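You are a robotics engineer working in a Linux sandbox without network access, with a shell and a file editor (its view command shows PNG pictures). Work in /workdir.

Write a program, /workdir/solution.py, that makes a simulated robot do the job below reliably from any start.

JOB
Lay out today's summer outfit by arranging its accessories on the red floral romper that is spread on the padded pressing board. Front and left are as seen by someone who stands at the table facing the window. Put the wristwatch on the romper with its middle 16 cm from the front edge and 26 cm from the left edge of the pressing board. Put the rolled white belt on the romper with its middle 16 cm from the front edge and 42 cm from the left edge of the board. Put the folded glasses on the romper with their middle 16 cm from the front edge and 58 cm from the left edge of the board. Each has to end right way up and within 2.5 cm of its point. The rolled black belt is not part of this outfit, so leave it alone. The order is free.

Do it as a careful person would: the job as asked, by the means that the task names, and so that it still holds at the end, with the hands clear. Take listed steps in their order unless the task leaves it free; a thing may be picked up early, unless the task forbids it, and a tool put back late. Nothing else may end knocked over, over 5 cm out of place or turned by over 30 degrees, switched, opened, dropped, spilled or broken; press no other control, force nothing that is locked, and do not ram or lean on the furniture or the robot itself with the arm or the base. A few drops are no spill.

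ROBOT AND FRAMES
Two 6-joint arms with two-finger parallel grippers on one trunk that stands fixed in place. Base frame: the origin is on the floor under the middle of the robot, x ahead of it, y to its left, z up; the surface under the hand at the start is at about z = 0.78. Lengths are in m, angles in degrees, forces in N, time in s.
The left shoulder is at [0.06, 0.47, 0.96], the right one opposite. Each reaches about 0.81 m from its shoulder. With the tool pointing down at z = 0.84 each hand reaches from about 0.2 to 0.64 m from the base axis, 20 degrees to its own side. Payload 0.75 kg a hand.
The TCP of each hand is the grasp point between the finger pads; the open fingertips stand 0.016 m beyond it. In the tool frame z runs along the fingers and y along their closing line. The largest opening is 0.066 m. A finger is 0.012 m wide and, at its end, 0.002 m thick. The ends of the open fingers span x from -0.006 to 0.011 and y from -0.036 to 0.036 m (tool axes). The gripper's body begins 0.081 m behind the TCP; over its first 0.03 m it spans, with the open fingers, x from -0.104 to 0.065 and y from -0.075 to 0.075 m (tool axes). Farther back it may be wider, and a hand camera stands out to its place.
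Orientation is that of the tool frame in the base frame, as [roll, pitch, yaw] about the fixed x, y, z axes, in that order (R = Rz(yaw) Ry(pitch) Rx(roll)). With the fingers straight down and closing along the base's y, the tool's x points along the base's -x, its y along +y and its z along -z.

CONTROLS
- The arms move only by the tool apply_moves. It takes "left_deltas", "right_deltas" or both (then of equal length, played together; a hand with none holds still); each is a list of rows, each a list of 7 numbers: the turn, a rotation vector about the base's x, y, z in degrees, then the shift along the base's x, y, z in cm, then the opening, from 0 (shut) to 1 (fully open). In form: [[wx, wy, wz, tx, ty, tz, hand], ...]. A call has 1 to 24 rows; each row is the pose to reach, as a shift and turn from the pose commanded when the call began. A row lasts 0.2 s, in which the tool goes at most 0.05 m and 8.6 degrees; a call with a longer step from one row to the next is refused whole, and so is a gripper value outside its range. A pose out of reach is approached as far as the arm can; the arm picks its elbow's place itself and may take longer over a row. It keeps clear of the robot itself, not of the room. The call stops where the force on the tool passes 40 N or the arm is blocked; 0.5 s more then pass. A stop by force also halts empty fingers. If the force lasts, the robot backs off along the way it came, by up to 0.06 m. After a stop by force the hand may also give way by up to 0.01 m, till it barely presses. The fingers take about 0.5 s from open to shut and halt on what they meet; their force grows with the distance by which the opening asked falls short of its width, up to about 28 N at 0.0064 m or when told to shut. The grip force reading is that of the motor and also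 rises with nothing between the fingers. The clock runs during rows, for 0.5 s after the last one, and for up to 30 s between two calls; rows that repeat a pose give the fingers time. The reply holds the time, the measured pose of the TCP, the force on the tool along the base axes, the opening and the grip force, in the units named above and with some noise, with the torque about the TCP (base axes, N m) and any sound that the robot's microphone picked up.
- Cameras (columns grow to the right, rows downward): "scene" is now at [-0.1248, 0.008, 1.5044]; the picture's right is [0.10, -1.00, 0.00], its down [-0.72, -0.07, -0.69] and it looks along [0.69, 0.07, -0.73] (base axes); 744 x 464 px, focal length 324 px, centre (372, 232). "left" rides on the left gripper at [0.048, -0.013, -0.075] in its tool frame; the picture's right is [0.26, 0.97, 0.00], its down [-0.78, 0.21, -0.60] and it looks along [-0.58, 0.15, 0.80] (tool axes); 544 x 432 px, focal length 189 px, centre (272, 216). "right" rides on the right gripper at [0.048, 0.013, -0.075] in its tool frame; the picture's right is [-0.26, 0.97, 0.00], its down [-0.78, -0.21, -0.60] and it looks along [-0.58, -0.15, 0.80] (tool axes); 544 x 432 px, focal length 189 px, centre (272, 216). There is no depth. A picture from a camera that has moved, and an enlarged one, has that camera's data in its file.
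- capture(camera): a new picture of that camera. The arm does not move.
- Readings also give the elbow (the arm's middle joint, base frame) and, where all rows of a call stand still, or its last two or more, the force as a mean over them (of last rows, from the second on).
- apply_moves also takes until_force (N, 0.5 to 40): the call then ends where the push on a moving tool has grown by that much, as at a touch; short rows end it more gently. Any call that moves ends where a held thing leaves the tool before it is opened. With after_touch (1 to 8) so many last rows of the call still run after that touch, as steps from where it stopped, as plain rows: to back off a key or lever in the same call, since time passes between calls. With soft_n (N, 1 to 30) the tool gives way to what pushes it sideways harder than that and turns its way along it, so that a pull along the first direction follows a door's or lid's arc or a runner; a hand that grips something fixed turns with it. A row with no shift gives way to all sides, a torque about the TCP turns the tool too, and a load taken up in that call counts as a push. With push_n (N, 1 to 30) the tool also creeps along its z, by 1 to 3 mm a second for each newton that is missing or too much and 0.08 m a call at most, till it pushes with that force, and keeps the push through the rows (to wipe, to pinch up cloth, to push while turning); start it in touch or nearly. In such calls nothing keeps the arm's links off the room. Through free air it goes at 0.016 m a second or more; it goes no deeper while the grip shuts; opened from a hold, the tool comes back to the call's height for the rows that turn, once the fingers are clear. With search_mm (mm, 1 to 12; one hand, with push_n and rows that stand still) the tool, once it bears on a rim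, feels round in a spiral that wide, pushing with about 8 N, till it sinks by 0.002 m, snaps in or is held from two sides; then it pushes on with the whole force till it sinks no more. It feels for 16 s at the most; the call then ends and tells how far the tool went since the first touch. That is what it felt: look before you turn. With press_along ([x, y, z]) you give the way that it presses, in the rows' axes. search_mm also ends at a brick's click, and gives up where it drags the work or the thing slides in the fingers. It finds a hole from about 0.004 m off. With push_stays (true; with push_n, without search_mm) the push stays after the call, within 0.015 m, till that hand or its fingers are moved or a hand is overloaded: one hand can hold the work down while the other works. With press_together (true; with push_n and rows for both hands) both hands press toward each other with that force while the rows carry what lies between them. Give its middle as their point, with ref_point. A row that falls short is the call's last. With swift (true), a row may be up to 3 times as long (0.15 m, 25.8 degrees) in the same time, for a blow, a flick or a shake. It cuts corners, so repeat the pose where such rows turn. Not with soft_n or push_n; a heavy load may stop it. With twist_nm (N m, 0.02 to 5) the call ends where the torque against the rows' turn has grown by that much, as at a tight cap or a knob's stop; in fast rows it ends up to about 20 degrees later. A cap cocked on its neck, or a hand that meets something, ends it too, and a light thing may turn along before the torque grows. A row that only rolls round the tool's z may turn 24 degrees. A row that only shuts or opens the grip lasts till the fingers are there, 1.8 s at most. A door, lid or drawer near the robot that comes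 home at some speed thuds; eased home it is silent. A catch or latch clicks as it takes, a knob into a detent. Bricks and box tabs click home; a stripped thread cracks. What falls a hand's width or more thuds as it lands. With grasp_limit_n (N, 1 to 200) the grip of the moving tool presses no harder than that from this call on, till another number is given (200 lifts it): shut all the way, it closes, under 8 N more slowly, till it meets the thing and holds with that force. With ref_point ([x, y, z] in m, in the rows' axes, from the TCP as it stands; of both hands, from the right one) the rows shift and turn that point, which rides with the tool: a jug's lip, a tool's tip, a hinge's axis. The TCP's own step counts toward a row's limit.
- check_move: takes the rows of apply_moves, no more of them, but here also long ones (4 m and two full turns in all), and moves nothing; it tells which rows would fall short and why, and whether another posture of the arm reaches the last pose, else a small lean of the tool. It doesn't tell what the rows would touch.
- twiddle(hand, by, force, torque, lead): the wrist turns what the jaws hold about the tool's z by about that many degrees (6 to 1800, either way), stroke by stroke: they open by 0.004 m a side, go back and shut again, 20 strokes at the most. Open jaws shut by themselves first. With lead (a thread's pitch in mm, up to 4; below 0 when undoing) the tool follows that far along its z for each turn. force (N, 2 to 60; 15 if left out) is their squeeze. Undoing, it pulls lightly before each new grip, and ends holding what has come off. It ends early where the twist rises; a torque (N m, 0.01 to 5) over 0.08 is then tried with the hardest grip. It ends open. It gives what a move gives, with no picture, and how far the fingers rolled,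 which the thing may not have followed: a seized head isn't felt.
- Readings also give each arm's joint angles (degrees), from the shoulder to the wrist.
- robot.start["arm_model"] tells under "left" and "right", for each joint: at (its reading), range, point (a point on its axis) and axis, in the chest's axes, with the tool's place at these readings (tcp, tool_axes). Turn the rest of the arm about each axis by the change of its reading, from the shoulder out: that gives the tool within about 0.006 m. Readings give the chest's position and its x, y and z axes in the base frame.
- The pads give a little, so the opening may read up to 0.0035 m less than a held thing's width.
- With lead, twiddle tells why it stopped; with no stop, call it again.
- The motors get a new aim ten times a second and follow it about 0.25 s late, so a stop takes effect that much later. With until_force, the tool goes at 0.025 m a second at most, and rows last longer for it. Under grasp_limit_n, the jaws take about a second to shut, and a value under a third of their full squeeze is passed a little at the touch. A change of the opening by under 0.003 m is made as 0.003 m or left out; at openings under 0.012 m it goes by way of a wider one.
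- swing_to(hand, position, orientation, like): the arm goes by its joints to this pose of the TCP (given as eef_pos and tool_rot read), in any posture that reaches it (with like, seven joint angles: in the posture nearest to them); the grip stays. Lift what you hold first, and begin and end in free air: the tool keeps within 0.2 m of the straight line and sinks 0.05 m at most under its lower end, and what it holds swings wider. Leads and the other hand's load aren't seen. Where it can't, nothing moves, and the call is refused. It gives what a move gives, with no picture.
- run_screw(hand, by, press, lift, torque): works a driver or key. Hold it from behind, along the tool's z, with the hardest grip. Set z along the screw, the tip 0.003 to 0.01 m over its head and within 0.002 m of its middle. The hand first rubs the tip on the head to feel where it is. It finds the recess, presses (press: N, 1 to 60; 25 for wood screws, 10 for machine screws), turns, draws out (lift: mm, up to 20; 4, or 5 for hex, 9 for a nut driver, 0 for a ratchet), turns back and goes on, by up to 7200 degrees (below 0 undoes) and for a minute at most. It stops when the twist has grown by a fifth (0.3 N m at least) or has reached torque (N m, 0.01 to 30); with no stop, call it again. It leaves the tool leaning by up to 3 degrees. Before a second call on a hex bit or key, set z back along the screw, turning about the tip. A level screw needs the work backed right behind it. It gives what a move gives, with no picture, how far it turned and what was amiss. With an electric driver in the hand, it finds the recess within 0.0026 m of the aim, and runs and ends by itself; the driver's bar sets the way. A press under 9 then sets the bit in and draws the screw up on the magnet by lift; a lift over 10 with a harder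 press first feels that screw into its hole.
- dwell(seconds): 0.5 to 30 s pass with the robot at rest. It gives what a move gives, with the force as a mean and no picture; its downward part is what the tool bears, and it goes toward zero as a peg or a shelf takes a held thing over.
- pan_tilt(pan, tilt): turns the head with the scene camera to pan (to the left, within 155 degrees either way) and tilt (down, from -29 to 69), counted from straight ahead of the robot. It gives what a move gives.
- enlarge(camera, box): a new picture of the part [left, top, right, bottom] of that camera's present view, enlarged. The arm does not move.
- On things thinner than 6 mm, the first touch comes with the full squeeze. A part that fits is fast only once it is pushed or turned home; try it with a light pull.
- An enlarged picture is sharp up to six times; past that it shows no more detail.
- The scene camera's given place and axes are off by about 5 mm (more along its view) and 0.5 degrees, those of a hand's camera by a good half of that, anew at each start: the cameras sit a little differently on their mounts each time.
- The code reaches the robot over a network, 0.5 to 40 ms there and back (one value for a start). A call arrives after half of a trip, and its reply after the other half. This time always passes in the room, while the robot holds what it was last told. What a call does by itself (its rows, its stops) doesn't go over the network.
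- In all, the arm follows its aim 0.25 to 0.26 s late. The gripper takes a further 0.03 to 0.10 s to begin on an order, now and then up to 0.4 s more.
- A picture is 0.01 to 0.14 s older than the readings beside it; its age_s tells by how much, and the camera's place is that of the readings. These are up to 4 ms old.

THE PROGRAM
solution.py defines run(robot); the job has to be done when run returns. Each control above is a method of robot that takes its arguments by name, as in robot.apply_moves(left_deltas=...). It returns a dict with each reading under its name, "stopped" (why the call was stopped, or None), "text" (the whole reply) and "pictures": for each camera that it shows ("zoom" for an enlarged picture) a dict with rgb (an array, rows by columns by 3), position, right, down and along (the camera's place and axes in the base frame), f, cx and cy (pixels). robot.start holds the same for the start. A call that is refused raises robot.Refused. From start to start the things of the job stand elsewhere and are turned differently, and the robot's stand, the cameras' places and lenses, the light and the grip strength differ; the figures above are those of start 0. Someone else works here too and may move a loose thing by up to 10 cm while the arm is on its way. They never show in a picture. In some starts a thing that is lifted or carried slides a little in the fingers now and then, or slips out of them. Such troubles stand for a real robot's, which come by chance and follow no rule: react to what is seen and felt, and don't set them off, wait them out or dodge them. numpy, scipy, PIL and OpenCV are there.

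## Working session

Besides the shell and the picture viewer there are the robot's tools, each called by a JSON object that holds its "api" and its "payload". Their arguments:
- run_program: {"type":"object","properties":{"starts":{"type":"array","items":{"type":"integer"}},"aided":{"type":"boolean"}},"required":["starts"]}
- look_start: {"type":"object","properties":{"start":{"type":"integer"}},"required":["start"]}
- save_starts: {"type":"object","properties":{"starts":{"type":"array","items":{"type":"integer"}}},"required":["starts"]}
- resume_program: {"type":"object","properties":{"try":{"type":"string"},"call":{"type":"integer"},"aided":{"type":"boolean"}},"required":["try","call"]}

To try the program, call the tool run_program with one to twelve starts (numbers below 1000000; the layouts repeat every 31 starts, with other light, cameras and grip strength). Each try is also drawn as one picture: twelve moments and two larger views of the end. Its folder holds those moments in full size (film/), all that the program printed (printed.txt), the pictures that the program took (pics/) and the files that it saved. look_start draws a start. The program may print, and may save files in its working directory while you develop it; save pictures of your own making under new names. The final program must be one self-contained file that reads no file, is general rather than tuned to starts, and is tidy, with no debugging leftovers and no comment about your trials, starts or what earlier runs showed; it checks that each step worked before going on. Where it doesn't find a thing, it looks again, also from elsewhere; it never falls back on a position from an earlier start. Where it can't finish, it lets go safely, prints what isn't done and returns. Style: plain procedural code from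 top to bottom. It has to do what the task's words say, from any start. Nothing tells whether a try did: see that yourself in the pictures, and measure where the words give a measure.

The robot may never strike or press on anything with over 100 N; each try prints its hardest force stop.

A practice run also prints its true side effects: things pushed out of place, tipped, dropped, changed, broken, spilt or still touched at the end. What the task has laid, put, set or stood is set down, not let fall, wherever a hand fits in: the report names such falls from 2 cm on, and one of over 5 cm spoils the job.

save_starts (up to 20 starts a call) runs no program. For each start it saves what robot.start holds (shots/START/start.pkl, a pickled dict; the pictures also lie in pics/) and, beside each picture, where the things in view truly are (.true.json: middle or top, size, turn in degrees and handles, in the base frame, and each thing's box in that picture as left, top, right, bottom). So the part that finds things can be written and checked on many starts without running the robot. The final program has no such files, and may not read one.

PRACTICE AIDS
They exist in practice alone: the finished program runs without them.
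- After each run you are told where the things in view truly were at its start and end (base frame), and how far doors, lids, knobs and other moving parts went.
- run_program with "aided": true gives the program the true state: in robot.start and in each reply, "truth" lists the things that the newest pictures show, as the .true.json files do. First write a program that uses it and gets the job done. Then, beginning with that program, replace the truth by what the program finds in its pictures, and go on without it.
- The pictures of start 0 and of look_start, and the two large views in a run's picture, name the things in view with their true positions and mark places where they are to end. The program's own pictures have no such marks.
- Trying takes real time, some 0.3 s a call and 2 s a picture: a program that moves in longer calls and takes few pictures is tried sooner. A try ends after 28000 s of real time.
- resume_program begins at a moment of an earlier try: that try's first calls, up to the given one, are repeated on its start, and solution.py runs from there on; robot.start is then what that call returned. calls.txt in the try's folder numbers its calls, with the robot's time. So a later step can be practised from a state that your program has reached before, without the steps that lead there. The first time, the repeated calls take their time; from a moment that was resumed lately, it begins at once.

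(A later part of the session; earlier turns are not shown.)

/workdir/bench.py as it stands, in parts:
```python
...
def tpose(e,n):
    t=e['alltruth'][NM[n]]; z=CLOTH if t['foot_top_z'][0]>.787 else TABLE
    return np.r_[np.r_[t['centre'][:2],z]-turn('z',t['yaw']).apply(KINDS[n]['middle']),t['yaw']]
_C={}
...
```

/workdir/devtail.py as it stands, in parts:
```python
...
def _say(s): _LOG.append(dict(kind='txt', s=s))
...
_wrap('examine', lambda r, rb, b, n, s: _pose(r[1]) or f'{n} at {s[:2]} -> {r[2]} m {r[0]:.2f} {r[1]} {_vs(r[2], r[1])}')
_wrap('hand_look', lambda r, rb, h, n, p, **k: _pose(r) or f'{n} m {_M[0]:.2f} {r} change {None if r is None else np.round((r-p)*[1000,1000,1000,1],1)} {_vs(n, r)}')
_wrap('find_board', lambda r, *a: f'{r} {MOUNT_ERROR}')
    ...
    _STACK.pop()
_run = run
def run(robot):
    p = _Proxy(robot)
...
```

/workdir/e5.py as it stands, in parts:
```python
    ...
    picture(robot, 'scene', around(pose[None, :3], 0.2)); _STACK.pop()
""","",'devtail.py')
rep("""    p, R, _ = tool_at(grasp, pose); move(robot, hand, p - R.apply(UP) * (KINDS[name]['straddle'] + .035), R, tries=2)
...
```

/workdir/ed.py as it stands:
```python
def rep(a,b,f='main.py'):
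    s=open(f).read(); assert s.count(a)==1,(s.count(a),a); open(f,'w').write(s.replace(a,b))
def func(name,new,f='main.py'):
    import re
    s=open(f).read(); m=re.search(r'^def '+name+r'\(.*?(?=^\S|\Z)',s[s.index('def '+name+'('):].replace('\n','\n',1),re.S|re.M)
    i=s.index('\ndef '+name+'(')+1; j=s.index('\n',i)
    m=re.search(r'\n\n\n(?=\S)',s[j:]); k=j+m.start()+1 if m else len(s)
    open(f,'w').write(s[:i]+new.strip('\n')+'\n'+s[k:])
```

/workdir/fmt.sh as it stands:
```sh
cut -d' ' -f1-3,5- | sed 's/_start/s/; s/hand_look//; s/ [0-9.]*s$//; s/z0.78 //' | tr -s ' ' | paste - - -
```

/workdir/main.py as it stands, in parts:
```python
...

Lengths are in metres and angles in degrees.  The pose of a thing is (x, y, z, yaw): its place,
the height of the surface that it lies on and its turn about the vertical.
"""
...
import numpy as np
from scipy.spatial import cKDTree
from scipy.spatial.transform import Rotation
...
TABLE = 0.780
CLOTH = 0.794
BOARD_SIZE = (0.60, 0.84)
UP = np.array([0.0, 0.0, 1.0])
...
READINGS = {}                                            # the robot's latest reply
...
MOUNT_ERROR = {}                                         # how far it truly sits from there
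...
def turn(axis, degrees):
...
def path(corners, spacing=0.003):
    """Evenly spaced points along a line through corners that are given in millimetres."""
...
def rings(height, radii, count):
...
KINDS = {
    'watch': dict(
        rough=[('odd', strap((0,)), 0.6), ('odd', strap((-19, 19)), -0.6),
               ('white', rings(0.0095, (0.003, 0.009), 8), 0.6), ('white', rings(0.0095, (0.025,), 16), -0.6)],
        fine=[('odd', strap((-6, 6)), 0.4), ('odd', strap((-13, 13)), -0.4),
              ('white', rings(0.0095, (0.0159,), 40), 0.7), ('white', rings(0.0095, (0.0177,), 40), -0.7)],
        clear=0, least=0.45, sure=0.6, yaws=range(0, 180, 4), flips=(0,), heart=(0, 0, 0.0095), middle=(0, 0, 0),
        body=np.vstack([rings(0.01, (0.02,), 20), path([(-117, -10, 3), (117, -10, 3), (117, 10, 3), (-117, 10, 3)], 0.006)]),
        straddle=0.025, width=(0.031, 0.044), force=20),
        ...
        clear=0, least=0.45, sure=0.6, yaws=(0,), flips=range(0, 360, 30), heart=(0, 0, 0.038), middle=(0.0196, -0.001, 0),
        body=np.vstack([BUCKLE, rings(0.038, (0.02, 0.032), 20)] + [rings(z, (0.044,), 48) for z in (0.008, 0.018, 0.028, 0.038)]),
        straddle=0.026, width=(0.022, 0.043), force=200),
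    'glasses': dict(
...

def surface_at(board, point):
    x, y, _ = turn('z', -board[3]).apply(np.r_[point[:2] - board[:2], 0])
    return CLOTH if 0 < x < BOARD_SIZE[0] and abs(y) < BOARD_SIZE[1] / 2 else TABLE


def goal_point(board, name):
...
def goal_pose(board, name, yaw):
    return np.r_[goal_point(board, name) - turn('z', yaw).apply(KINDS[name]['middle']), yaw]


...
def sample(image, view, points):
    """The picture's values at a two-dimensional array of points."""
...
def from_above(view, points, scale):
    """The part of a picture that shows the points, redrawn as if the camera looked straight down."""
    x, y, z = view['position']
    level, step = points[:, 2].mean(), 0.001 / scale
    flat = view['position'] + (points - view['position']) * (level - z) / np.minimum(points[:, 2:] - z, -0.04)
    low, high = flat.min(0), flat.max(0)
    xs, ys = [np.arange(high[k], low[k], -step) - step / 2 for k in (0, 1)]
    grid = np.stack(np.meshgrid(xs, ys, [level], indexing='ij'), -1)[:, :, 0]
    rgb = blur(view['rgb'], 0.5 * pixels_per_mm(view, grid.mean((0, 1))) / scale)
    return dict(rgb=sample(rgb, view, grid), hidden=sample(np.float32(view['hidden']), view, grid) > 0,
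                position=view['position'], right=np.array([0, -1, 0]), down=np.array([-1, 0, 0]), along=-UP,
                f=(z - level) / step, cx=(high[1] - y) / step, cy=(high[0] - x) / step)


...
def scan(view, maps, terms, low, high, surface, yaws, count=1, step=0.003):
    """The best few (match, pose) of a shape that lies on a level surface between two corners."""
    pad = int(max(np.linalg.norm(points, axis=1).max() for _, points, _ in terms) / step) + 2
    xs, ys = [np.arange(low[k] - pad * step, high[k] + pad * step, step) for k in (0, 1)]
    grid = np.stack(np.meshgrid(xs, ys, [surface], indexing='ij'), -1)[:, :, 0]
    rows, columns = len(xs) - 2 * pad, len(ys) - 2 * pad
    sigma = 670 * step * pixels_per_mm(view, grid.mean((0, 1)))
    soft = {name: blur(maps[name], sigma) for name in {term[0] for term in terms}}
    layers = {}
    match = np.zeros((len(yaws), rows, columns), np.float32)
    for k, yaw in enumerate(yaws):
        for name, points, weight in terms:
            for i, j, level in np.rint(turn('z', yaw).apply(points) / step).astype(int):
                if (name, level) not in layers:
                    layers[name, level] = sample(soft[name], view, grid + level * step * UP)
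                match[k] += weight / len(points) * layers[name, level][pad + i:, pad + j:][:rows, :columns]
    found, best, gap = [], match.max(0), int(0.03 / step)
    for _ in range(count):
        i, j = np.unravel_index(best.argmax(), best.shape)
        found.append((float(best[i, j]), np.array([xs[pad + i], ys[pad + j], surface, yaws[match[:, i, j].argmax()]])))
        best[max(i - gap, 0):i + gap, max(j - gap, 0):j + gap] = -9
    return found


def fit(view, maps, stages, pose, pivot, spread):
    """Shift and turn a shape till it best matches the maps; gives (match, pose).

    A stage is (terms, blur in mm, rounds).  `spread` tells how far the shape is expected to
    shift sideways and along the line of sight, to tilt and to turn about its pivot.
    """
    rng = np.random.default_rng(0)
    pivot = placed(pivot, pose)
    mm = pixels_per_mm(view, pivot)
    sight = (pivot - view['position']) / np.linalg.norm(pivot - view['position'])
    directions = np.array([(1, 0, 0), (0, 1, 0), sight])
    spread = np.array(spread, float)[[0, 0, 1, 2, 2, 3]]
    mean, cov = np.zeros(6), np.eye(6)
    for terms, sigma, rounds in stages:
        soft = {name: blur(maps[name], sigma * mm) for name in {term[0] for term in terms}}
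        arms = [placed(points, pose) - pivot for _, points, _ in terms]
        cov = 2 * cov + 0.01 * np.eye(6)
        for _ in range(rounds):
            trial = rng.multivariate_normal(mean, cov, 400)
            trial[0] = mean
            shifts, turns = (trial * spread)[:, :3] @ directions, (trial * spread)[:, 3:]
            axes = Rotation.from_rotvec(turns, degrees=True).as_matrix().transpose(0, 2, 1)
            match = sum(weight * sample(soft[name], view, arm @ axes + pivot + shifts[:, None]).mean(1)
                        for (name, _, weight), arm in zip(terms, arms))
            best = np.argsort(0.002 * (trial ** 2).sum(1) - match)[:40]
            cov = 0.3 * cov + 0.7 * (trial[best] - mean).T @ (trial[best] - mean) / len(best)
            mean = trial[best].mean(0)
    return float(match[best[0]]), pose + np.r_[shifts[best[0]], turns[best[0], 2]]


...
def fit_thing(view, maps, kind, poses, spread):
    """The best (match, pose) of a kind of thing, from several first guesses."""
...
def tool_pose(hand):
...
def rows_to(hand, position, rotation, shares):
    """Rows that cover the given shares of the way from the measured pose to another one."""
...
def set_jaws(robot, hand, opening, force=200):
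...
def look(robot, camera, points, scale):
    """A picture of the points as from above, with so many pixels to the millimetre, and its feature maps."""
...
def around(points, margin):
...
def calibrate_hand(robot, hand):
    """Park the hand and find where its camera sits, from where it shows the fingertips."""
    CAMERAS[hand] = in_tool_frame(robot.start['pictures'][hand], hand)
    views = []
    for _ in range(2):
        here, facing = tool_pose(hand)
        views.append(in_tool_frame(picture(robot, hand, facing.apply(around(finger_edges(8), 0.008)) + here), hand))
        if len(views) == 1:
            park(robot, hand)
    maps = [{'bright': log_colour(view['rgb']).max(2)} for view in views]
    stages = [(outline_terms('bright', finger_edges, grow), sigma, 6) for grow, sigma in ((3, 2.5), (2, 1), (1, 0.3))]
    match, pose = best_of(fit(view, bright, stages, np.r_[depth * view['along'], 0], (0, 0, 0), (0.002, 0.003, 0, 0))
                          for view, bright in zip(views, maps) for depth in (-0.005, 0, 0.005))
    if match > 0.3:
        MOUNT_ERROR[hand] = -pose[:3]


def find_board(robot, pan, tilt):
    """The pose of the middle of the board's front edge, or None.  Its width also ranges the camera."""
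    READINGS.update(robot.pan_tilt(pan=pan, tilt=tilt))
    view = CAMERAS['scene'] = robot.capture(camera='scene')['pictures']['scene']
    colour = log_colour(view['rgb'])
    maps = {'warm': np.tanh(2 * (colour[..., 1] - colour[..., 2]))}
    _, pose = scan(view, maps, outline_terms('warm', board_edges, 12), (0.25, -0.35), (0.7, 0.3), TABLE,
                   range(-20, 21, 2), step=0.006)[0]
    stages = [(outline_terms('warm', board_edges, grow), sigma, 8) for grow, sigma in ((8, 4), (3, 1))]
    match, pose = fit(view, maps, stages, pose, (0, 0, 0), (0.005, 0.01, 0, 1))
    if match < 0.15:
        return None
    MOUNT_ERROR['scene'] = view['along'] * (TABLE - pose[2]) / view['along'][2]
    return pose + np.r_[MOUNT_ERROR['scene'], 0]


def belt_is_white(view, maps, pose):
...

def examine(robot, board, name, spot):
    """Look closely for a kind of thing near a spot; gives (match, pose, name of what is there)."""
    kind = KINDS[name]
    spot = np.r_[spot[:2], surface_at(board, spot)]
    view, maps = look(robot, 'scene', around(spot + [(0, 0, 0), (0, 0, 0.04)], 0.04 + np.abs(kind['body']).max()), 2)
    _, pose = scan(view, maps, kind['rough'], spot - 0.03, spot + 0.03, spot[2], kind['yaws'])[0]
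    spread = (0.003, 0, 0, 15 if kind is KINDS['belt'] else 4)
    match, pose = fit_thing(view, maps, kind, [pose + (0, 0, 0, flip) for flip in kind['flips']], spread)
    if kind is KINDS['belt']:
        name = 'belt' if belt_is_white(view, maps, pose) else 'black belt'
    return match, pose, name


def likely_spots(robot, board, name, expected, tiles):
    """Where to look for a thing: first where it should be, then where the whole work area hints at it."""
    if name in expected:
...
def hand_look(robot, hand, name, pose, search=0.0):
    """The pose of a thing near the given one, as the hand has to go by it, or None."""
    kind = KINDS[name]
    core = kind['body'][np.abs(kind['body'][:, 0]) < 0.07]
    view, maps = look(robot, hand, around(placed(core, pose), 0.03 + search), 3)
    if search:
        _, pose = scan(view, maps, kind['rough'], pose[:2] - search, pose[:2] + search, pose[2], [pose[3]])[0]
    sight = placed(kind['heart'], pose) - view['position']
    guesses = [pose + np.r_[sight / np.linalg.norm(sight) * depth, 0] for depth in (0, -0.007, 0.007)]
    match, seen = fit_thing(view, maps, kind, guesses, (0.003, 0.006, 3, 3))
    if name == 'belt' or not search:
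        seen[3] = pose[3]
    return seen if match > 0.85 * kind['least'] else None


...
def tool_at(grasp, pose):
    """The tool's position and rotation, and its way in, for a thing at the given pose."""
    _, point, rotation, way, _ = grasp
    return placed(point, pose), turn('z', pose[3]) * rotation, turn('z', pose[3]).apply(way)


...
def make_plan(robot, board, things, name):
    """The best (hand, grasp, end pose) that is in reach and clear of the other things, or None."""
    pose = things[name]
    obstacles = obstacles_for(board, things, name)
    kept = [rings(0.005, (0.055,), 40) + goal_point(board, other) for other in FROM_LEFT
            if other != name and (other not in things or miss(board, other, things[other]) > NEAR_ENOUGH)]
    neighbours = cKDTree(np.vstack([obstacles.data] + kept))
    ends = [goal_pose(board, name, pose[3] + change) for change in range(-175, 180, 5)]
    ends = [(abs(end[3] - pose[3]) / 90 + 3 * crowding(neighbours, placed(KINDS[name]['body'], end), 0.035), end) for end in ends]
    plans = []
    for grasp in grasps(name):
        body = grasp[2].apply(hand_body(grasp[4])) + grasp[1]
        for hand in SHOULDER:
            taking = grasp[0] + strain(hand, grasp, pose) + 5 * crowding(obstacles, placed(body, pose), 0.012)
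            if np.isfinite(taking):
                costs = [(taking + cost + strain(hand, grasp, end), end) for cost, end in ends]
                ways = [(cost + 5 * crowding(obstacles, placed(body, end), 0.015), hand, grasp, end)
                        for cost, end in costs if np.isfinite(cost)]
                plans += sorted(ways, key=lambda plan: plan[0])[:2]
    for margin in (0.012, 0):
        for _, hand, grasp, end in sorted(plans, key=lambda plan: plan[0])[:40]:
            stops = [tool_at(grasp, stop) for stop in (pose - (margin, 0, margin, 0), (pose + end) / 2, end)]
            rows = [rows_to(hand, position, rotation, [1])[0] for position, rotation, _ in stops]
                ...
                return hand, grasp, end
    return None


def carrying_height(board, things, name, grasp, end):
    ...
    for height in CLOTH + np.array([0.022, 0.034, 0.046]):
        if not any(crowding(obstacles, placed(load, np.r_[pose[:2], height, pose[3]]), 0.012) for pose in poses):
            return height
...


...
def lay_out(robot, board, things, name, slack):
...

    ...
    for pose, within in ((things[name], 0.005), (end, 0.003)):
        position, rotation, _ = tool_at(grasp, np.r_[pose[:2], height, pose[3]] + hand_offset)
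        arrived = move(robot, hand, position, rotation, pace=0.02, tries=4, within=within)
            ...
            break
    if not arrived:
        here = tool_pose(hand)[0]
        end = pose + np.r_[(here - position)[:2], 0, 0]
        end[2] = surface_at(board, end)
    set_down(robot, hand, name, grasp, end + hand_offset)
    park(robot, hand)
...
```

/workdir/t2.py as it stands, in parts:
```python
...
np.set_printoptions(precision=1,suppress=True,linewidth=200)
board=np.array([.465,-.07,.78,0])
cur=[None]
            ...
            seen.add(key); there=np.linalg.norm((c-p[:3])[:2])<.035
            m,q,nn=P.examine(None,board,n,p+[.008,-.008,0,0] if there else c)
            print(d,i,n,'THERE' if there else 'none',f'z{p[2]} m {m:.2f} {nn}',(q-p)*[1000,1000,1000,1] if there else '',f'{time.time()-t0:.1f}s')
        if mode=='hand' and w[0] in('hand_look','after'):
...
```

View /workdir/runs/009_start8/film.png

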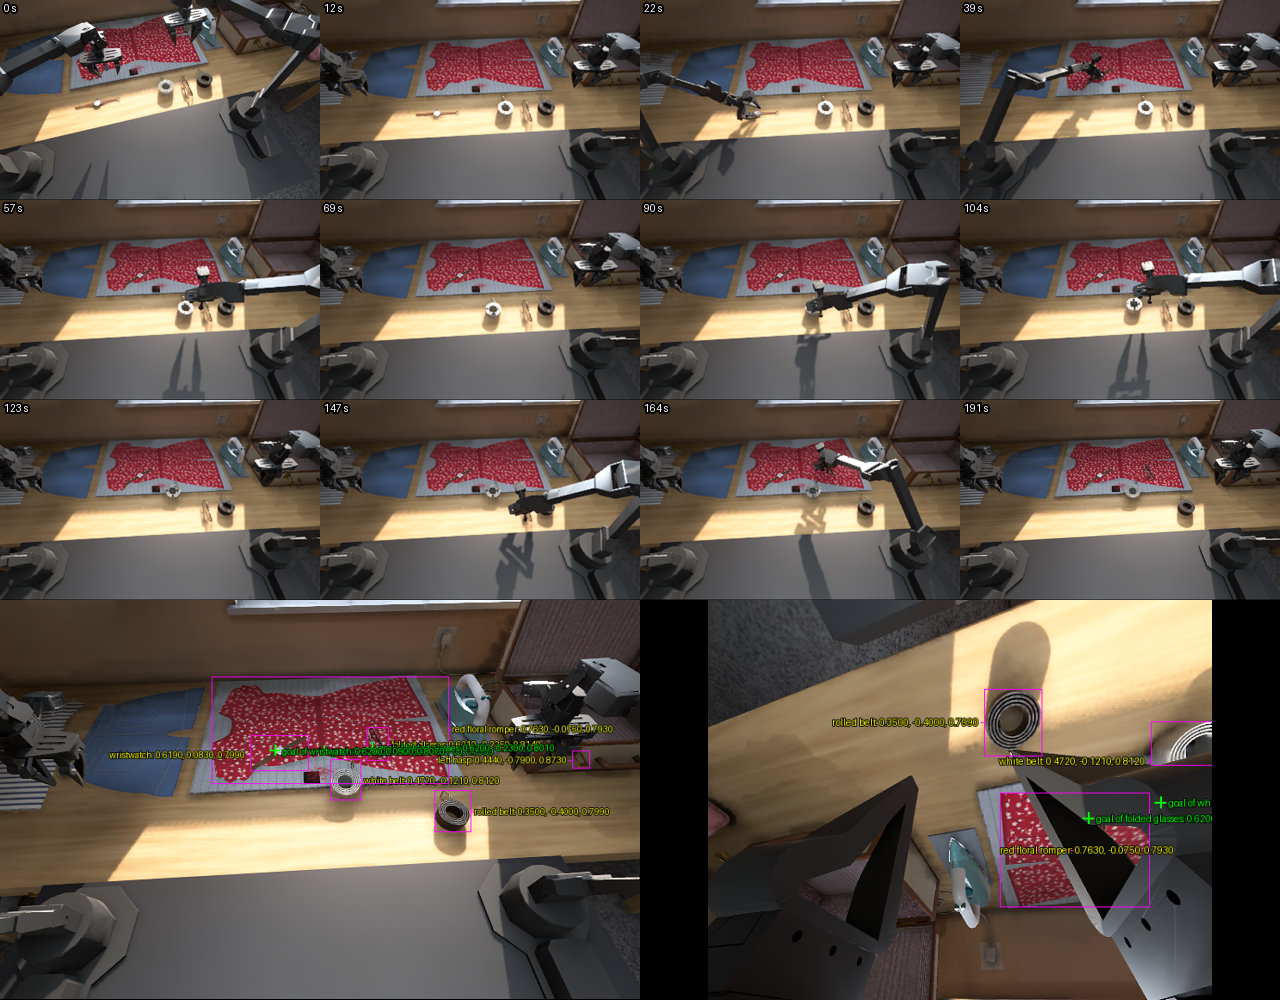

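```bash
cd /workdir && sed -n '137,151p;184,194p' runs/009_start8/log.txt | cut -c1-135; grep "^examine: belt" runs/009_start8/log.txt | tail -9 | cut -c1-150; echo; sed -n '128,146p' runs/009_start0/log.txt | cut -c1-135; echo; for s in 0 3 4 7 9; do grep -A4 "^take: ok width 0.03[0-7]" runs/009_start$s/log.txt | grep -o "^take.*\|o 0.0[0-9]* j" | xargs; done; grep "make_plan: gl" runs/009_start3/log.txt; cat runs/009_start8/printed.txt | head
```

```text
    #86 t80 r cmd [ 0.1  0.7 -6. ] got [ 0.6  0.5 -5.4] at [0.3253, -0.1307, 0.8357] F[-4.4, -7.1, 4.3] o 0.054 j6 33.3  
    #87 t81 r cmd [ 2.2  0.7 -4.5] got [ 0.9  1.4 -5.1] at [0.3262, -0.1293, 0.8306] F[-6.2, -8.5, 4.1] o 0.054 j6 33.2  
    #88 t82 r cmd [ 4.1 -0.3 -3.3] got [ 4.4 -0.3 -2.8] at [0.3306, -0.1296, 0.8278] F[-6.8, -9.2, 4.2] o 0.054 j6 33.1  
    #89 t83 r cmd [ 2.5  0.5 -4.3] got [ 1.9  0.4 -4.2] at [0.3325, -0.1292, 0.8236] F[-6.8, -8.5, 5.6] o 0.054 j6 32.5  
    #90 t83 r cmd [ 3.2  0.6 -3.8] got [ 3.   1.  -3.5] at [0.3355, -0.1282, 0.8201] F[-6.2, -8.8, 6.5] o 0.054 j6 31.6  
    #91 t84 r cmd [ 1.4 -0.2 -2. ] got [ 1.9  0.9 -0.2] at [0.3374, -0.1273, 0.8199] F[-7.6, -8.3, 7.8] o 0.054 j6 31.4  
creep: True left [-1.1 -1.2 -1. ]
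    #92 pic 30 {'camera': 'right', 'box': [10, 0, 544, 241]}
hand_look: belt m 1.14 [ 0.334  -0.1003  0.7746 -5.316 ] change [ 5.5  0.7 -0.3  0. ] vs true [-0.6 -1.1 -4.4] yaw -1 tilt 1.0
    #93 t90 r cmd [0. 0. 0.] got [1.8 1.4 1.1] at [0.3392, -0.1259, 0.821] F[-3.8, -7.8, 6.1] o 0.0364 j6 31.4  
take: ok width 0.0364 off [ 2.6 -2.  -2.4]
carrying_height: 0.816
    #94 t91 r cmd [ 2.6 -2.  33.6] got [-1.9 -7.6 11.6] at [0.3373, -0.1335, 0.8326] F[-0.3, -0.6, -11.9] o 0.0342 j6 35.1  
    #95 t92 r cmd [ 4.5  5.6 22. ] got [ 6.4  7.6 23.2] at [0.3437, -0.1259, 0.8558] F[0.6, -0.1, -8.5] o 0.0349 j6 36.2  
    #96 t93 r cmd [278.2  30.6  -1.2] got [4.3 1.1 3.4] at [0.348, -0.1248, 0.8592] F[-0.5, -0.5, 0.2] o 0.0 j6 36.2 stopped in row 1 (
    #116 t113 r cmd [ 3.5  0.1 -3.6] got [ 3.5 -0.3 -3.5] at [0.3682, -0.1393, 0.8202] F[-7.5, -7.7, 4.5] o 0.0536 j6 31.2  
    #117 t113 r cmd [ 1.6  0.7 -2.3] got [ 3.2  2.1 -0.1] at [0.3714, -0.1372, 0.8201] F[-6.9, -8.5, 6.4] o 0.0536 j6 30.9  
creep: True left [-2.2 -1.5 -1.4]
    #118 pic 38 {'camera': 'right', 'box': [0, 0, 544, 242]}
hand_look: belt m 1.21 [  0.3696  -0.1101   0.7745 338.2602] change [ 7.5  0.9 -0.2  0. ] vs true [ 0.4 -2.2 -4.5] yaw -1 tilt 1.0
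    #119 t115 r cmd [0. 0. 0.] got [2.1 1.9 1.2] at [0.3735, -0.1353, 0.8213] F[-1.6, -2.2, 7.5] o 0.0338 j6 30.4  
take: ok width 0.0338 off [ 3.2 -2.5 -2.8]
carrying_height: 0.816
    #120 t117 r cmd [ 3.2 -2.5 33.2] got [-2.6 -7.7 11.1] at [0.3709, -0.143, 0.8324] F[2.0, 4.7, -9.7] o 0.0324 j6 34.9  
    #121 t118 r cmd [ 5.8  5.2 22.1] got [ 5.9  4.9 20.1] at [0.3768, -0.1381, 0.8525] F[0.6, 0.0, -11.3] o 0.0324 j6 34.9  
    #122 t120 r cmd [250.3  46.7   2. ] got [115.4  26.2  19.4] at [0.4922, -0.1119, 0.8719] F[-2.6, -2.8, -0.1] o 0.0 j6 35.8 stopped 
examine: belt at [ 0.452 -0.121] -> belt m 0.45 [  0.4546  -0.1206   0.78   330.753 ] vs true [ -0.8 -10.    5. ] yaw -4 tilt 15.0
examine: belt at [ 0.515 -0.124] -> belt m 0.19 [ 0.5108 -0.1166  0.794  49.1815] vs true [52.4 18.6 19. ] yaw 74 tilt 15.0
examine: belt at [ 0.704 -0.214] -> black belt m 0.08 [  0.6936  -0.2136   0.794  100.3106] vs true [341.1 205.8  15. ] yaw 100 tilt 1.0
examine: belt at [0.704 0.09 ] -> black belt m 0.11 [  0.6891   0.0856   0.794  217.9532] vs true [323.  474.3  15. ] yaw -142 tilt 1.0
examine: belt at [ 0.323 -0.397] -> black belt m 1.68 [  0.3306  -0.4028   0.78   358.844 ] vs true [ 0.2 -4.2  1. ] yaw -1 tilt 1.0
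examine: belt at [ 0.452 -0.121] -> belt m 0.45 [  0.4546  -0.1206   0.78   330.7607] vs true [ -0.8 -10.    5. ] yaw -4 tilt 15.0
examine: belt at [ 0.515 -0.124] -> belt m 0.18 [ 0.5101 -0.1179  0.794  48.3358] vs true [51.9 17.1 19. ] yaw 73 tilt 15.0
examine: belt at [ 0.704 -0.214] -> black belt m 0.11 [ 0.6897 -0.2107  0.794   0.753 ] vs true [359.3 188.6  15. ] yaw 1 tilt 1.0
examine: belt at [0.704 0.09 ] -> black belt m 0.10 [  0.6891   0.0859   0.794  218.1107] vs true [323.1 474.6  15. ] yaw -142 tilt 1.0

    #79 t78 r cmd [-0.7 -1.7  1.2] got [0.7 0.  0.2] at [0.3288, -0.1988, 0.8441] F[-2.1, -3.9, 1.1] o 0.054 j6 34.4  
    #80 pic 28 {'camera': 'right', 'box': [124, 0, 544, 225]}
hand_look: belt m 1.02 [  0.3389  -0.1722   0.7794 359.8349] change [-0.8 -0.2 -0.6  0. ] vs true [-2.5  6.7  0.4] yaw -0 tilt 1.0
    #81 t79 r cmd [ 1.7 -1.9 -5. ] got [ 1.2 -0.4 -1.3] at [0.33, -0.1992, 0.8428] F[-1.5, -1.8, 4.8] o 0.054 j6 34.5  
    #82 t80 r cmd [ 1.5 -1.5 -5.1] got [ 1.5 -0.9 -4.7] at [0.3315, -0.2001, 0.8381] F[-2.2, -1.3, 4.4] o 0.054 j6 33.9  
    #83 t80 r cmd [ 2.8 -0.6 -4.2] got [ 3.  -0.3 -4.3] at [0.3345, -0.2004, 0.8338] F[-1.3, 0.2, 5.8] o 0.054 j6 32.7  
    #84 t81 r cmd [ 2.8 -0.3 -4.1] got [ 0.8 -2.5 -5.7] at [0.3353, -0.2029, 0.8281] F[-7.0, -7.0, 4.9] o 0.054 j6 32.4  
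    #85 t82 r cmd [ 5.   2.2 -2.5] got [ 4.   0.8 -3. ] at [0.3393, -0.2021, 0.8251] F[-8.4, -9.9, 4.9] o 0.054 j6 32.0  
    #86 t83 r cmd [ 3.2  1.4 -2.5] got [ 3.9  1.3 -2.5] at [0.3432, -0.2008, 0.8226] F[-8.6, -8.6, 3.6] o 0.054 j6 31.6  
creep: True left [-1.3  0.1  0.8]
    #87 pic 29 {'camera': 'right', 'box': [31, 0, 544, 240]}
hand_look: belt m 1.01 [  0.3387  -0.1727   0.7789 359.8349] change [-0.1 -0.5 -0.5  0. ] vs true [-3.7  6.3 -0.1] yaw -0 tilt 1.0
    #88 t84 r cmd [0. 0. 0.] got [0.9 0.7 0.6] at [0.3441, -0.2001, 0.8232] F[0.0, 0.8, -0.2] o 0.0325 j6 31.6 stopped in row 1 (right 
take: ok width 0.0325 off [-2.3 -1.1 -0.3]
carrying_height: 0.816
    #89 t85 r cmd [-2.3 -1.1 35.7] got [-5.6 -5.4 22.3] at [0.3385, -0.2055, 0.8455] F[-0.6, -3.3, -10.8] o 0.0325 j6 35.3  
    #90 t86 r cmd [ 3.3  4.3 13.4] got [ 3.5  4.1 13.4] at [0.342, -0.2014, 0.8589] F[-1.4, -2.6, -12.1] o 0.0325 j6 36.1  
    #91 t89 r cmd [271.1 105.2  -0. ] got [271.2 110.3   2.4] at [0.6132, -0.0911, 0.8613] F[-25.6, -19.8, -2.1] o 0.0325 j6 52.2  
    #92 t90 r cmd [-0.1 -5.1 -2.4] got [ 2.4 -2.9  0.2] at [0.6156, -0.094, 0.8615] F[5.3, 3.9, 2.1] o 0.0325 j6 52.7  

take: ok width 0.0325 off [-2.3 -1.1 -0.3] o 0.0325 j o 0.0325 j o 0.0325 j
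take: ok width 0.033 off [-1.2 -0.9 -0. ] o 0.033 j o 0.0328 j o 0.0328 j
take: ok width 0.0347 off [-0.6 -4.3 -2. ] o 0.0347 j o 0.0347 j o 0.0347 j
take: ok width 0.0332 off [-2. -0.8 0.4] o 0.0332 j o 0.0332 j o 0.033 j
take: ok width 0.0334 off [-2.6 -1. 0.1] o 0.0329 j o 0.0329 j o 0.0326 j
make_plan: glasses right point [0.015  0.008  0.0342] z [ 0.309  -0.3253 -0.8937] az 6 turn 55 strain 0.00 0.02 clear 10 60
Not done: the belt was not found lying right way up.
takes 5 failed 1 ["survey: watch miss 11 glasses miss 9 missing ['belt']"]
```

```bash
cd /workdir && cp main.py main_v2.py && cat > e6.py <<'EOF'
from ed import *
rep('''Lengths are in metres and angles in degrees.  The pose of a thing is (x, y, z, yaw): its place,
the height of the surface that it lies on and its turn about the vertical.''','''Lengths are in metres and angles in degrees.  The pose of a thing has six numbers: the x, y and z
of its underside, its turn about the vertical, and its tilts about x and y.''')
rep("from scipy.spatial import cKDTree","from scipy.optimize import linprog\nfrom scipy.spatial import cKDTree")
func('placed','''
def level(point, yaw=0):
    """A pose without tilt; also a step from one pose to another."""
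    return np.r_[point, yaw, 0.0, 0.0]


def placed(points, pose):
    return turn('zxy', pose[3:]).apply(points) + pose[:3]
''')
func('surface_at','''
def surface_at(board, points):
    x, y, _ = turn('z', -board[3]).apply(points - board[:3]).T
    return np.where((0 < x) & (x < BOARD_SIZE[0]) & (abs(y) < BOARD_SIZE[1] / 2), CLOTH, TABLE)


def resting(board, name, pose):
    """The pose in which a thing lies at that place: flat, or propped up by the board's edge."""
    arms = turn('z', pose[3]).apply(KINDS[name]['body'])
    ground = surface_at(board, arms + pose[:3]) - np.where(arms[:, 2] < 0.005, 0, arms[:, 2])
    z, *slopes = linprog((1, 0, 0), -np.c_[np.ones(len(arms)), arms[:, :2]], -ground, bounds=(None, None)).x
    return np.r_[pose[:2], z, pose[3], np.degrees(np.arctan([slopes[1], -slopes[0]]))]
''')
rep("return np.r_[goal_point(board, name) - turn('z', yaw).apply(KINDS[name]['middle']), yaw]","return level(goal_point(board, name) - turn('z', yaw).apply(KINDS[name]['middle']), yaw)")
rep("body=np.vstack([rings(0.01, (0.02,), 20), path([(-117, -10, 3), (117, -10, 3), (117, 10, 3), (-117, 10, 3)], 0.006)]),",
    "body=np.vstack([rings(z, (0.019,), 20) for z in (0, 0.01)] + [path([(-117, y, 3), (117, y, 3)], 0.004) for y in (-10, 10)]),")
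rep("for z in (0.008, 0.018, 0.028, 0.038)]),","for z in (0, 0.01, 0.02, 0.03, 0.038)]),")
rep("width=(0.022, 0.043), force=200","width=(0.022, 0.043), force=40")
rep("""    level, step = points[:, 2].mean(), 0.001 / scale
    flat = view['position'] + (points - view['position']) * (level - z)""","""    height, step = points[:, 2].mean(), 0.001 / scale
    flat = view['position'] + (points - view['position']) * (height - z)""")
rep("np.meshgrid(xs, ys, [level], indexing","np.meshgrid(xs, ys, [height], indexing")
rep("f=(z - level) / step","f=(z - height) / step")
rep("""            for i, j, level in np.rint(turn('z', yaw).apply(points) / step).astype(int):
                if (name, level) not in layers:
                    layers[name, level] = sample(soft[name], view, grid + level * step * UP)
                match[k] += weight / len(points) * layers[name, level][pad + i:, pad + j:][:rows, :columns]""",
"""            for i, j, layer in np.rint(turn('z', yaw).apply(points) / step).astype(int):
                if (name, layer) not in layers:
                    layers[name, layer] = sample(soft[name], view, grid + layer * step * UP)
                match[k] += weight / len(points) * layers[name, layer][pad + i:, pad + j:][:rows, :columns]""")
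rep("np.array([xs[pad + i], ys[pad + j], surface, yaws[match[:, i, j].argmax()]])","level(grid[pad + i, pad + j], yaws[match[:, i, j].argmax()])")
rep("pose + np.r_[shifts[best[0]], turns[best[0], 2]]","pose + level(shifts[best[0]], turns[best[0], 2])")
rep("np.r_[depth * view['along'], 0]","level(depth * view['along'])")
rep("return pose + np.r_[MOUNT_ERROR['scene'], 0]","return pose + level(MOUNT_ERROR['scene'])")
func('examine','''
def examine(robot, board, name, spot):
    """Look closely for a kind of thing near a spot; gives (match, pose, name of what is there)."""
    kind = KINDS[name]
    spot = np.r_[spot[:2], surface_at(board, spot[:3])]
    view, maps = look(robot, 'scene', around(spot + [(0, 0, 0), (0, 0, 0.04)], 0.04 + np.abs(kind['body']).max()), 2)
    _, pose = scan(view, maps, kind['rough'], spot - 0.03, spot + 0.03, spot[2], kind['yaws'])[0]
    guesses = [resting(board, name, pose + level((0, 0, 0), flip)) for flip in kind['flips']]
    _, pose = fit_thing(view, maps, kind, guesses, (0.003, 0, 3, 15 if kind is KINDS['belt'] else 4))
    guesses = [resting(board, name, pose + level((ahead, 0, 0))) for ahead in (0, -0.007, 0.007)]
    match, pose = fit_thing(view, maps, kind, guesses, (0.003, 0, 1, 4))
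    if kind is KINDS['belt']:
        name = 'belt' if belt_is_white(view, maps, pose) else 'black belt'
    return match, pose, name
''')
rep("""        _, pose = scan(view, maps, kind['rough'], pose[:2] - search, pose[:2] + search, pose[2], [pose[3]])[0]
""","""        _, spot = scan(view, maps, kind['rough'], pose[:2] - search, pose[:2] + search, pose[2], [pose[3]])[0]
        pose = np.r_[spot[:3], pose[3:]]
""")
rep("pose + np.r_[sight / np.linalg.norm(sight) * depth, 0]","pose + level(sight / np.linalg.norm(sight) * depth)")
rep("""    return placed(point, pose), turn('z', pose[3]) * rotation, turn('z', pose[3]).apply(way)""",
"""    lying = turn('zxy', pose[3:])
    return placed(point, pose), lying * rotation, lying.apply(way)""")
rep("pose - (margin, 0, margin, 0)","pose - level((margin, 0, margin))")
rep("placed(load, np.r_[pose[:2], height, pose[3]])","placed(load, level((*pose[:2], height), pose[3]))")
rep("tool_at(grasp, np.r_[pose[:2], height, pose[3]] + hand_offset)","tool_at(grasp, level((*pose[:2], height), pose[3]) + hand_offset)")
rep("""        here = tool_pose(hand)[0]
        end = pose + np.r_[(here - position)[:2], 0, 0]
        end[2] = surface_at(board, end)
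""","""        end = resting(board, name, pose + level(tool_pose(hand)[0] - position))
""")
rep("np.round((r-p)*[1000,1000,1000,1],1)","np.round((r-p)[:4]*[1000,1000,1000,1],1)",'devtail.py')
rep("_run = run\n",'''_DROPS = set(DROP_TEST)
_mv = move; _HELD = [None]
_tk = take
def take(robot, hand, name, *a):
    _HELD[0] = name; return _tk(robot, hand, name, *a)
def move(robot, hand, position, rotation, **k):
    if k.get('within') == 0.003 and _HELD[0] in _DROPS:
        _DROPS.discard(_HELD[0]); here = tool_pose(hand)[0]
        rng = np.random.default_rng([int(abs(robot.start['left_eef_pos'][1]) * 1e4), len(_HELD[0])])
        x = 0.465 + rng.uniform(-0.06, 0.015) + (0.02 if _HELD[0] == 'belt' else 0)
        share = max((x - here[0]) / (position[0] - here[0]), 0.1); n = max(int(share * np.linalg.norm(position - here) / 0.02), 2)
        rows = rows_to(hand, position, rotation, np.arange(1, n + 1) / n * share)
        for r in rows[-1:]: r[6] = 0.8
        READINGS.update(robot.apply_moves(**{hand + '_deltas': rows + [rows[-1]]}))
        _say(f'DROP {_HELD[0]} at {x:.3f}'); h, f = tool_pose(hand); _mv(robot, hand, h + 0.04 * UP, f); set_jaws(robot, hand, 0.0); return False
    return _mv(robot, hand, position, rotation, **k)
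_run = run
''','devtail.py')
EOF
python e6.py; cat > build.sh <<'EOF'
#!/bin/bash
cd /workdir; if [ "$1" = final ]; then cp main.py solution.py; else (cat main.py; echo; echo "DROP_TEST = '$1'.split()"; cat devtail.py) > solution.py; fi; python -c "import solution"
EOF
sed -i "s/return np.r_\[np.r_\[t\['centre'\]\[:2\],z\]-turn('z',t\['yaw'\]).apply(KINDS\[n\]\['middle'\]),t\['yaw'\]\]/return level(np.r_[t['centre'][:2],z]-turn('z',t['yaw']).apply(KINDS[n]['middle']),t['yaw'])/" bench.py
sed -i "s/board=np.array(\[.465,-.07,.78,0\])/board=level([.465,-.07,.78])/; s/p+\[.008,-.008,0,0\]/p+level([.008,-.008,0])/; s/(q-p)\*\[1000,1000,1000,1\]/(q-p)*[1000,1000,1000,1,1,1]/g" t2.py
python t2.py scene belt,watch,glasses 009_start8 | bash fmt.sh; ./build.sh "watch belt glasses"
```

```text
009s8 8 belt m 0.96 belt [ 1.8 -5.6 0. -0. 0. 0. ]	009s8 21 belt m 0.13 belt 	009s8 24 belt m 0.96 belt [ 1.5 -6. 0. -0.2 0. 0. ]
009s8 33 belt m 0.91 belt 	009s8 41 belt m 1.22 belt [ 5.8 -7.6 10.6 361.4 0.6 -13.5]	009s8 44 belt m 1.70 black belt 
009s8 45 belt m 1.22 belt [ 5.8 -7.5 10.6 361.6 0.7 -13.5]	009s8 46 belt m 0.20 belt 	009s8 47 belt m 0.14 black belt 
009s8 48 belt m 0.12 black belt 	009s8 7 watch m 0.80 watch [ 2.8 -6.4 0. 0.2 0. 0. ]	009s8 15 watch z0.794 m 0.83 watch [ 1.7 -7.5 0. -0.6 0. 0. ]
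009s8 9 glasses m 0.67 glasses [ 0.9 -7.4 -0. -0.9 0. 0. ]	009s8 64 glasses z0.794 m 0.59 glasses [ -1.4 -10.7 0. -0.4 0. 0. ]	
```

{"api": "run_program", "payload": {"starts": [1,2,5,6], "aided": true}}

```text
start 1: the program ran to its end; ended at 245 s after 237 calls; force stops 0; side effects: none; picture: runs/010_start1/film.png
truly, at the start (base frame, m): white belt middle [0.32, -0.152, 0.799], turned 0.0 degrees; red floral romper middle [0.765, -0.074, 0.793], its own corners [[0.477, -0.44, 0.793], [1.052, -0.439, 0.793], [1.005, 0.283, 0.793], [0.526, 0.283, 0.793]], 100% lying open; folded glasses middle [0.362, -0.311, 0.801], turned 0.0 degrees; wristwatch middle [0.306, 0.135, 0.785], turned 90.0 degrees; rolled belt middle [0.35, -0.4, 0.799], turned 0.0 degrees
truly, at the end (base frame, m): white belt middle [0.628, -0.069, 0.812], turned 12.0 degrees; red floral romper middle [0.764, -0.075, 0.793], its own corners [[0.477, -0.439, 0.793], [1.052, -0.439, 0.793], [1.001, 0.282, 0.793], [0.523, 0.279, 0.793]], 100% lying open; folded glasses middle [0.623, -0.228, 0.814], turned 14.0 degrees; wristwatch middle [0.624, 0.092, 0.799], turned 129.0 degrees; rolled belt middle [0.35, -0.4, 0.799], turned 0.0 degrees; left hasp middle [0.444, -0.79, 0.873], turned to 100.0 degrees (shut 0.0, open 100.0)
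truly, parts that move: left hasp turns from 0 (shut) to 100 (open) degrees: 100 at the start, 100 to 100 on the way, 100 at the end; left table drawer slides from 0 (shut) to 340 (open) mm: 0 at the start, 0 to 0 on the way, 0 at the end; iron heat dial turns from 0 (shut) to 270 (open) degrees: 0 at the start, 0 to 0 on the way, 0 at the end
takes 6 failed 0 ['survey: watch miss 3 belt miss 2 glasses miss 2 missing []']

start 2: the program ran to its end; ended at 259 s after 220 calls; force stops 0; side effects: wristwatch was let fall 2 cm into its place; picture: runs/010_start2/film.png
truly, at the start (base frame, m): white belt middle [0.352, -0.151, 0.799], turned 0.0 degrees; red floral romper middle [0.765, -0.074, 0.793], its own corners [[0.477, -0.44, 0.793], [1.052, -0.439, 0.793], [1.005, 0.283, 0.793], [0.526, 0.283, 0.793]], 100% lying open; folded glasses middle [0.357, -0.242, 0.801], turned 0.0 degrees; wristwatch middle [0.365, 0.278, 0.785], turned 90.0 degrees; rolled belt middle [0.35, -0.4, 0.799], turned 0.0 degrees; padded pressing board middle [0.765, -0.07, 0.786], turned 0.0 degrees
truly, at the end (base frame, m): white belt middle [0.628, -0.074, 0.812], turned 10.0 degrees; red floral romper middle [0.765, -0.074, 0.793], its own corners [[0.477, -0.44, 0.793], [1.052, -0.439, 0.793], [1.005, 0.283, 0.793], [0.526, 0.283, 0.793]], 100% lying open; folded glasses middle [0.624, -0.227, 0.814], turned 18.0 degrees; wristwatch middle [0.458, 0.214, 0.794], turned 102.0 degrees; rolled belt middle [0.35, -0.4, 0.799], turned 0.0 degrees; left hasp middle [0.444, -0.79, 0.873], turned to 100.0 degrees (shut 0.0, open 100.0)
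truly, parts that move: left hasp turns from 0 (shut) to 100 (open) degrees: 100 at the start, 100 to 100 on the way, 100 at the end; left table drawer slides from 0 (shut) to 340 (open) mm: 0 at the start, 0 to 0 on the way, 0 at the end; iron heat dial turns from 0 (shut) to 270 (open) degrees: 0 at the start, 0 to 0 on the way, 0 at the end
Not done: the watch lies 20.7 cm from its point.
takes 8 failed 3 ['survey: watch miss 207 belt miss 5 glasses miss 1 missing []']

start 5: the program ran to its end; ended at 244 s after 235 calls; force stops 1, the hardest at 40 N; side effects: none; picture: runs/010_start5/film.png
truly, at the start (base frame, m): white belt middle [0.369, -0.204, 0.799], turned 0.0 degrees; red floral romper middle [0.765, -0.074, 0.793], its own corners [[0.477, -0.44, 0.793], [1.052, -0.439, 0.793], [1.005, 0.283, 0.793], [0.526, 0.283, 0.793]], 100% lying open; folded glasses middle [0.355, -0.315, 0.801], turned 0.0 degrees; wristwatch middle [0.363, 0.159, 0.785], turned 90.0 degrees; rolled belt middle [0.35, -0.4, 0.799], turned 0.0 degrees
truly, at the end (base frame, m): white belt middle [0.623, -0.075, 0.812], turned 10.0 degrees; red floral romper middle [0.765, -0.074, 0.793], its own corners [[0.476, -0.437, 0.793], [1.052, -0.439, 0.793], [1.005, 0.283, 0.793], [0.526, 0.283, 0.793]], 100% lying open; folded glasses middle [0.626, -0.234, 0.814], turned 9.0 degrees; wristwatch middle [0.623, 0.086, 0.799], turned 135.0 degrees; rolled belt middle [0.35, -0.4, 0.799], turned 0.0 degrees; left hasp middle [0.444, -0.79, 0.873], turned to 100.0 degrees (shut 0.0, open 100.0)
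truly, parts that move: left hasp turns from 0 (shut) to 100 (open) degrees: 100 at the start, 100 to 100 on the way, 100 at the end; left table drawer slides from 0 (shut) to 340 (open) mm: 0 at the start, 0 to 0 on the way, 0 at the end; iron heat dial turns from 0 (shut) to 270 (open) degrees: 0 at the start, 0 to 0 on the way, 0 at the end
takes 6 failed 0 ['survey: watch miss 7 belt miss 7 glasses miss 7 missing []']

start 6: the program ran to its end; ended at 304 s after 276 calls; force stops 0; side effects: glasses tipped; white belt was let fall 2 cm into its place; folded glasses was let fall 4 cm into its place; wristwatch was let fall 4 cm into its place; picture: runs/010_start6/film.png
truly, at the start (base frame, m): white belt middle [0.311, -0.137, 0.799], turned 0.0 degrees; red floral romper middle [0.765, -0.074, 0.793], its own corners [[0.477, -0.44, 0.793], [1.052, -0.439, 0.793], [1.005, 0.283, 0.793], [0.526, 0.283, 0.793]], 100% lying open; folded glasses middle [0.35, -0.252, 0.801], turned 0.0 degrees; wristwatch middle [0.426, 0.118, 0.785], turned 90.0 degrees; rolled belt middle [0.35, -0.4, 0.799], turned 0.0 degrees
truly, at the end (base frame, m): white belt middle [0.637, -0.064, 0.812], turned -21.0 degrees; red floral romper middle [0.765, -0.074, 0.793], its own corners [[0.477, -0.44, 0.793], [1.052, -0.44, 0.793], [1.005, 0.283, 0.793], [0.526, 0.283, 0.793]], 100% lying open; folded glasses middle [0.367, -0.154, 0.797], turned 7.0 degrees; wristwatch middle [0.444, 0.114, 0.785], turned 95.0 degrees; rolled belt middle [0.35, -0.4, 0.799], turned 0.0 degrees; left hasp middle [0.444, -0.79, 0.873], turned to 100.0 degrees (shut 0.0, open 100.0)
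truly, parts that move: left hasp turns from 0 (shut) to 100 (open) degrees: 100 at the start, 100 to 100 on the way, 100 at the end; left table drawer slides from 0 (shut) to 340 (open) mm: 0 at the start, 0 to 0 on the way, 0 at the end
Not done: the watch lies 19.1 cm from its point.
Not done: the glasses lies 27.8 cm from its point.
takes 7 failed 1 ['survey: watch miss 191 belt miss 10 glasses miss 278 missing []']
```

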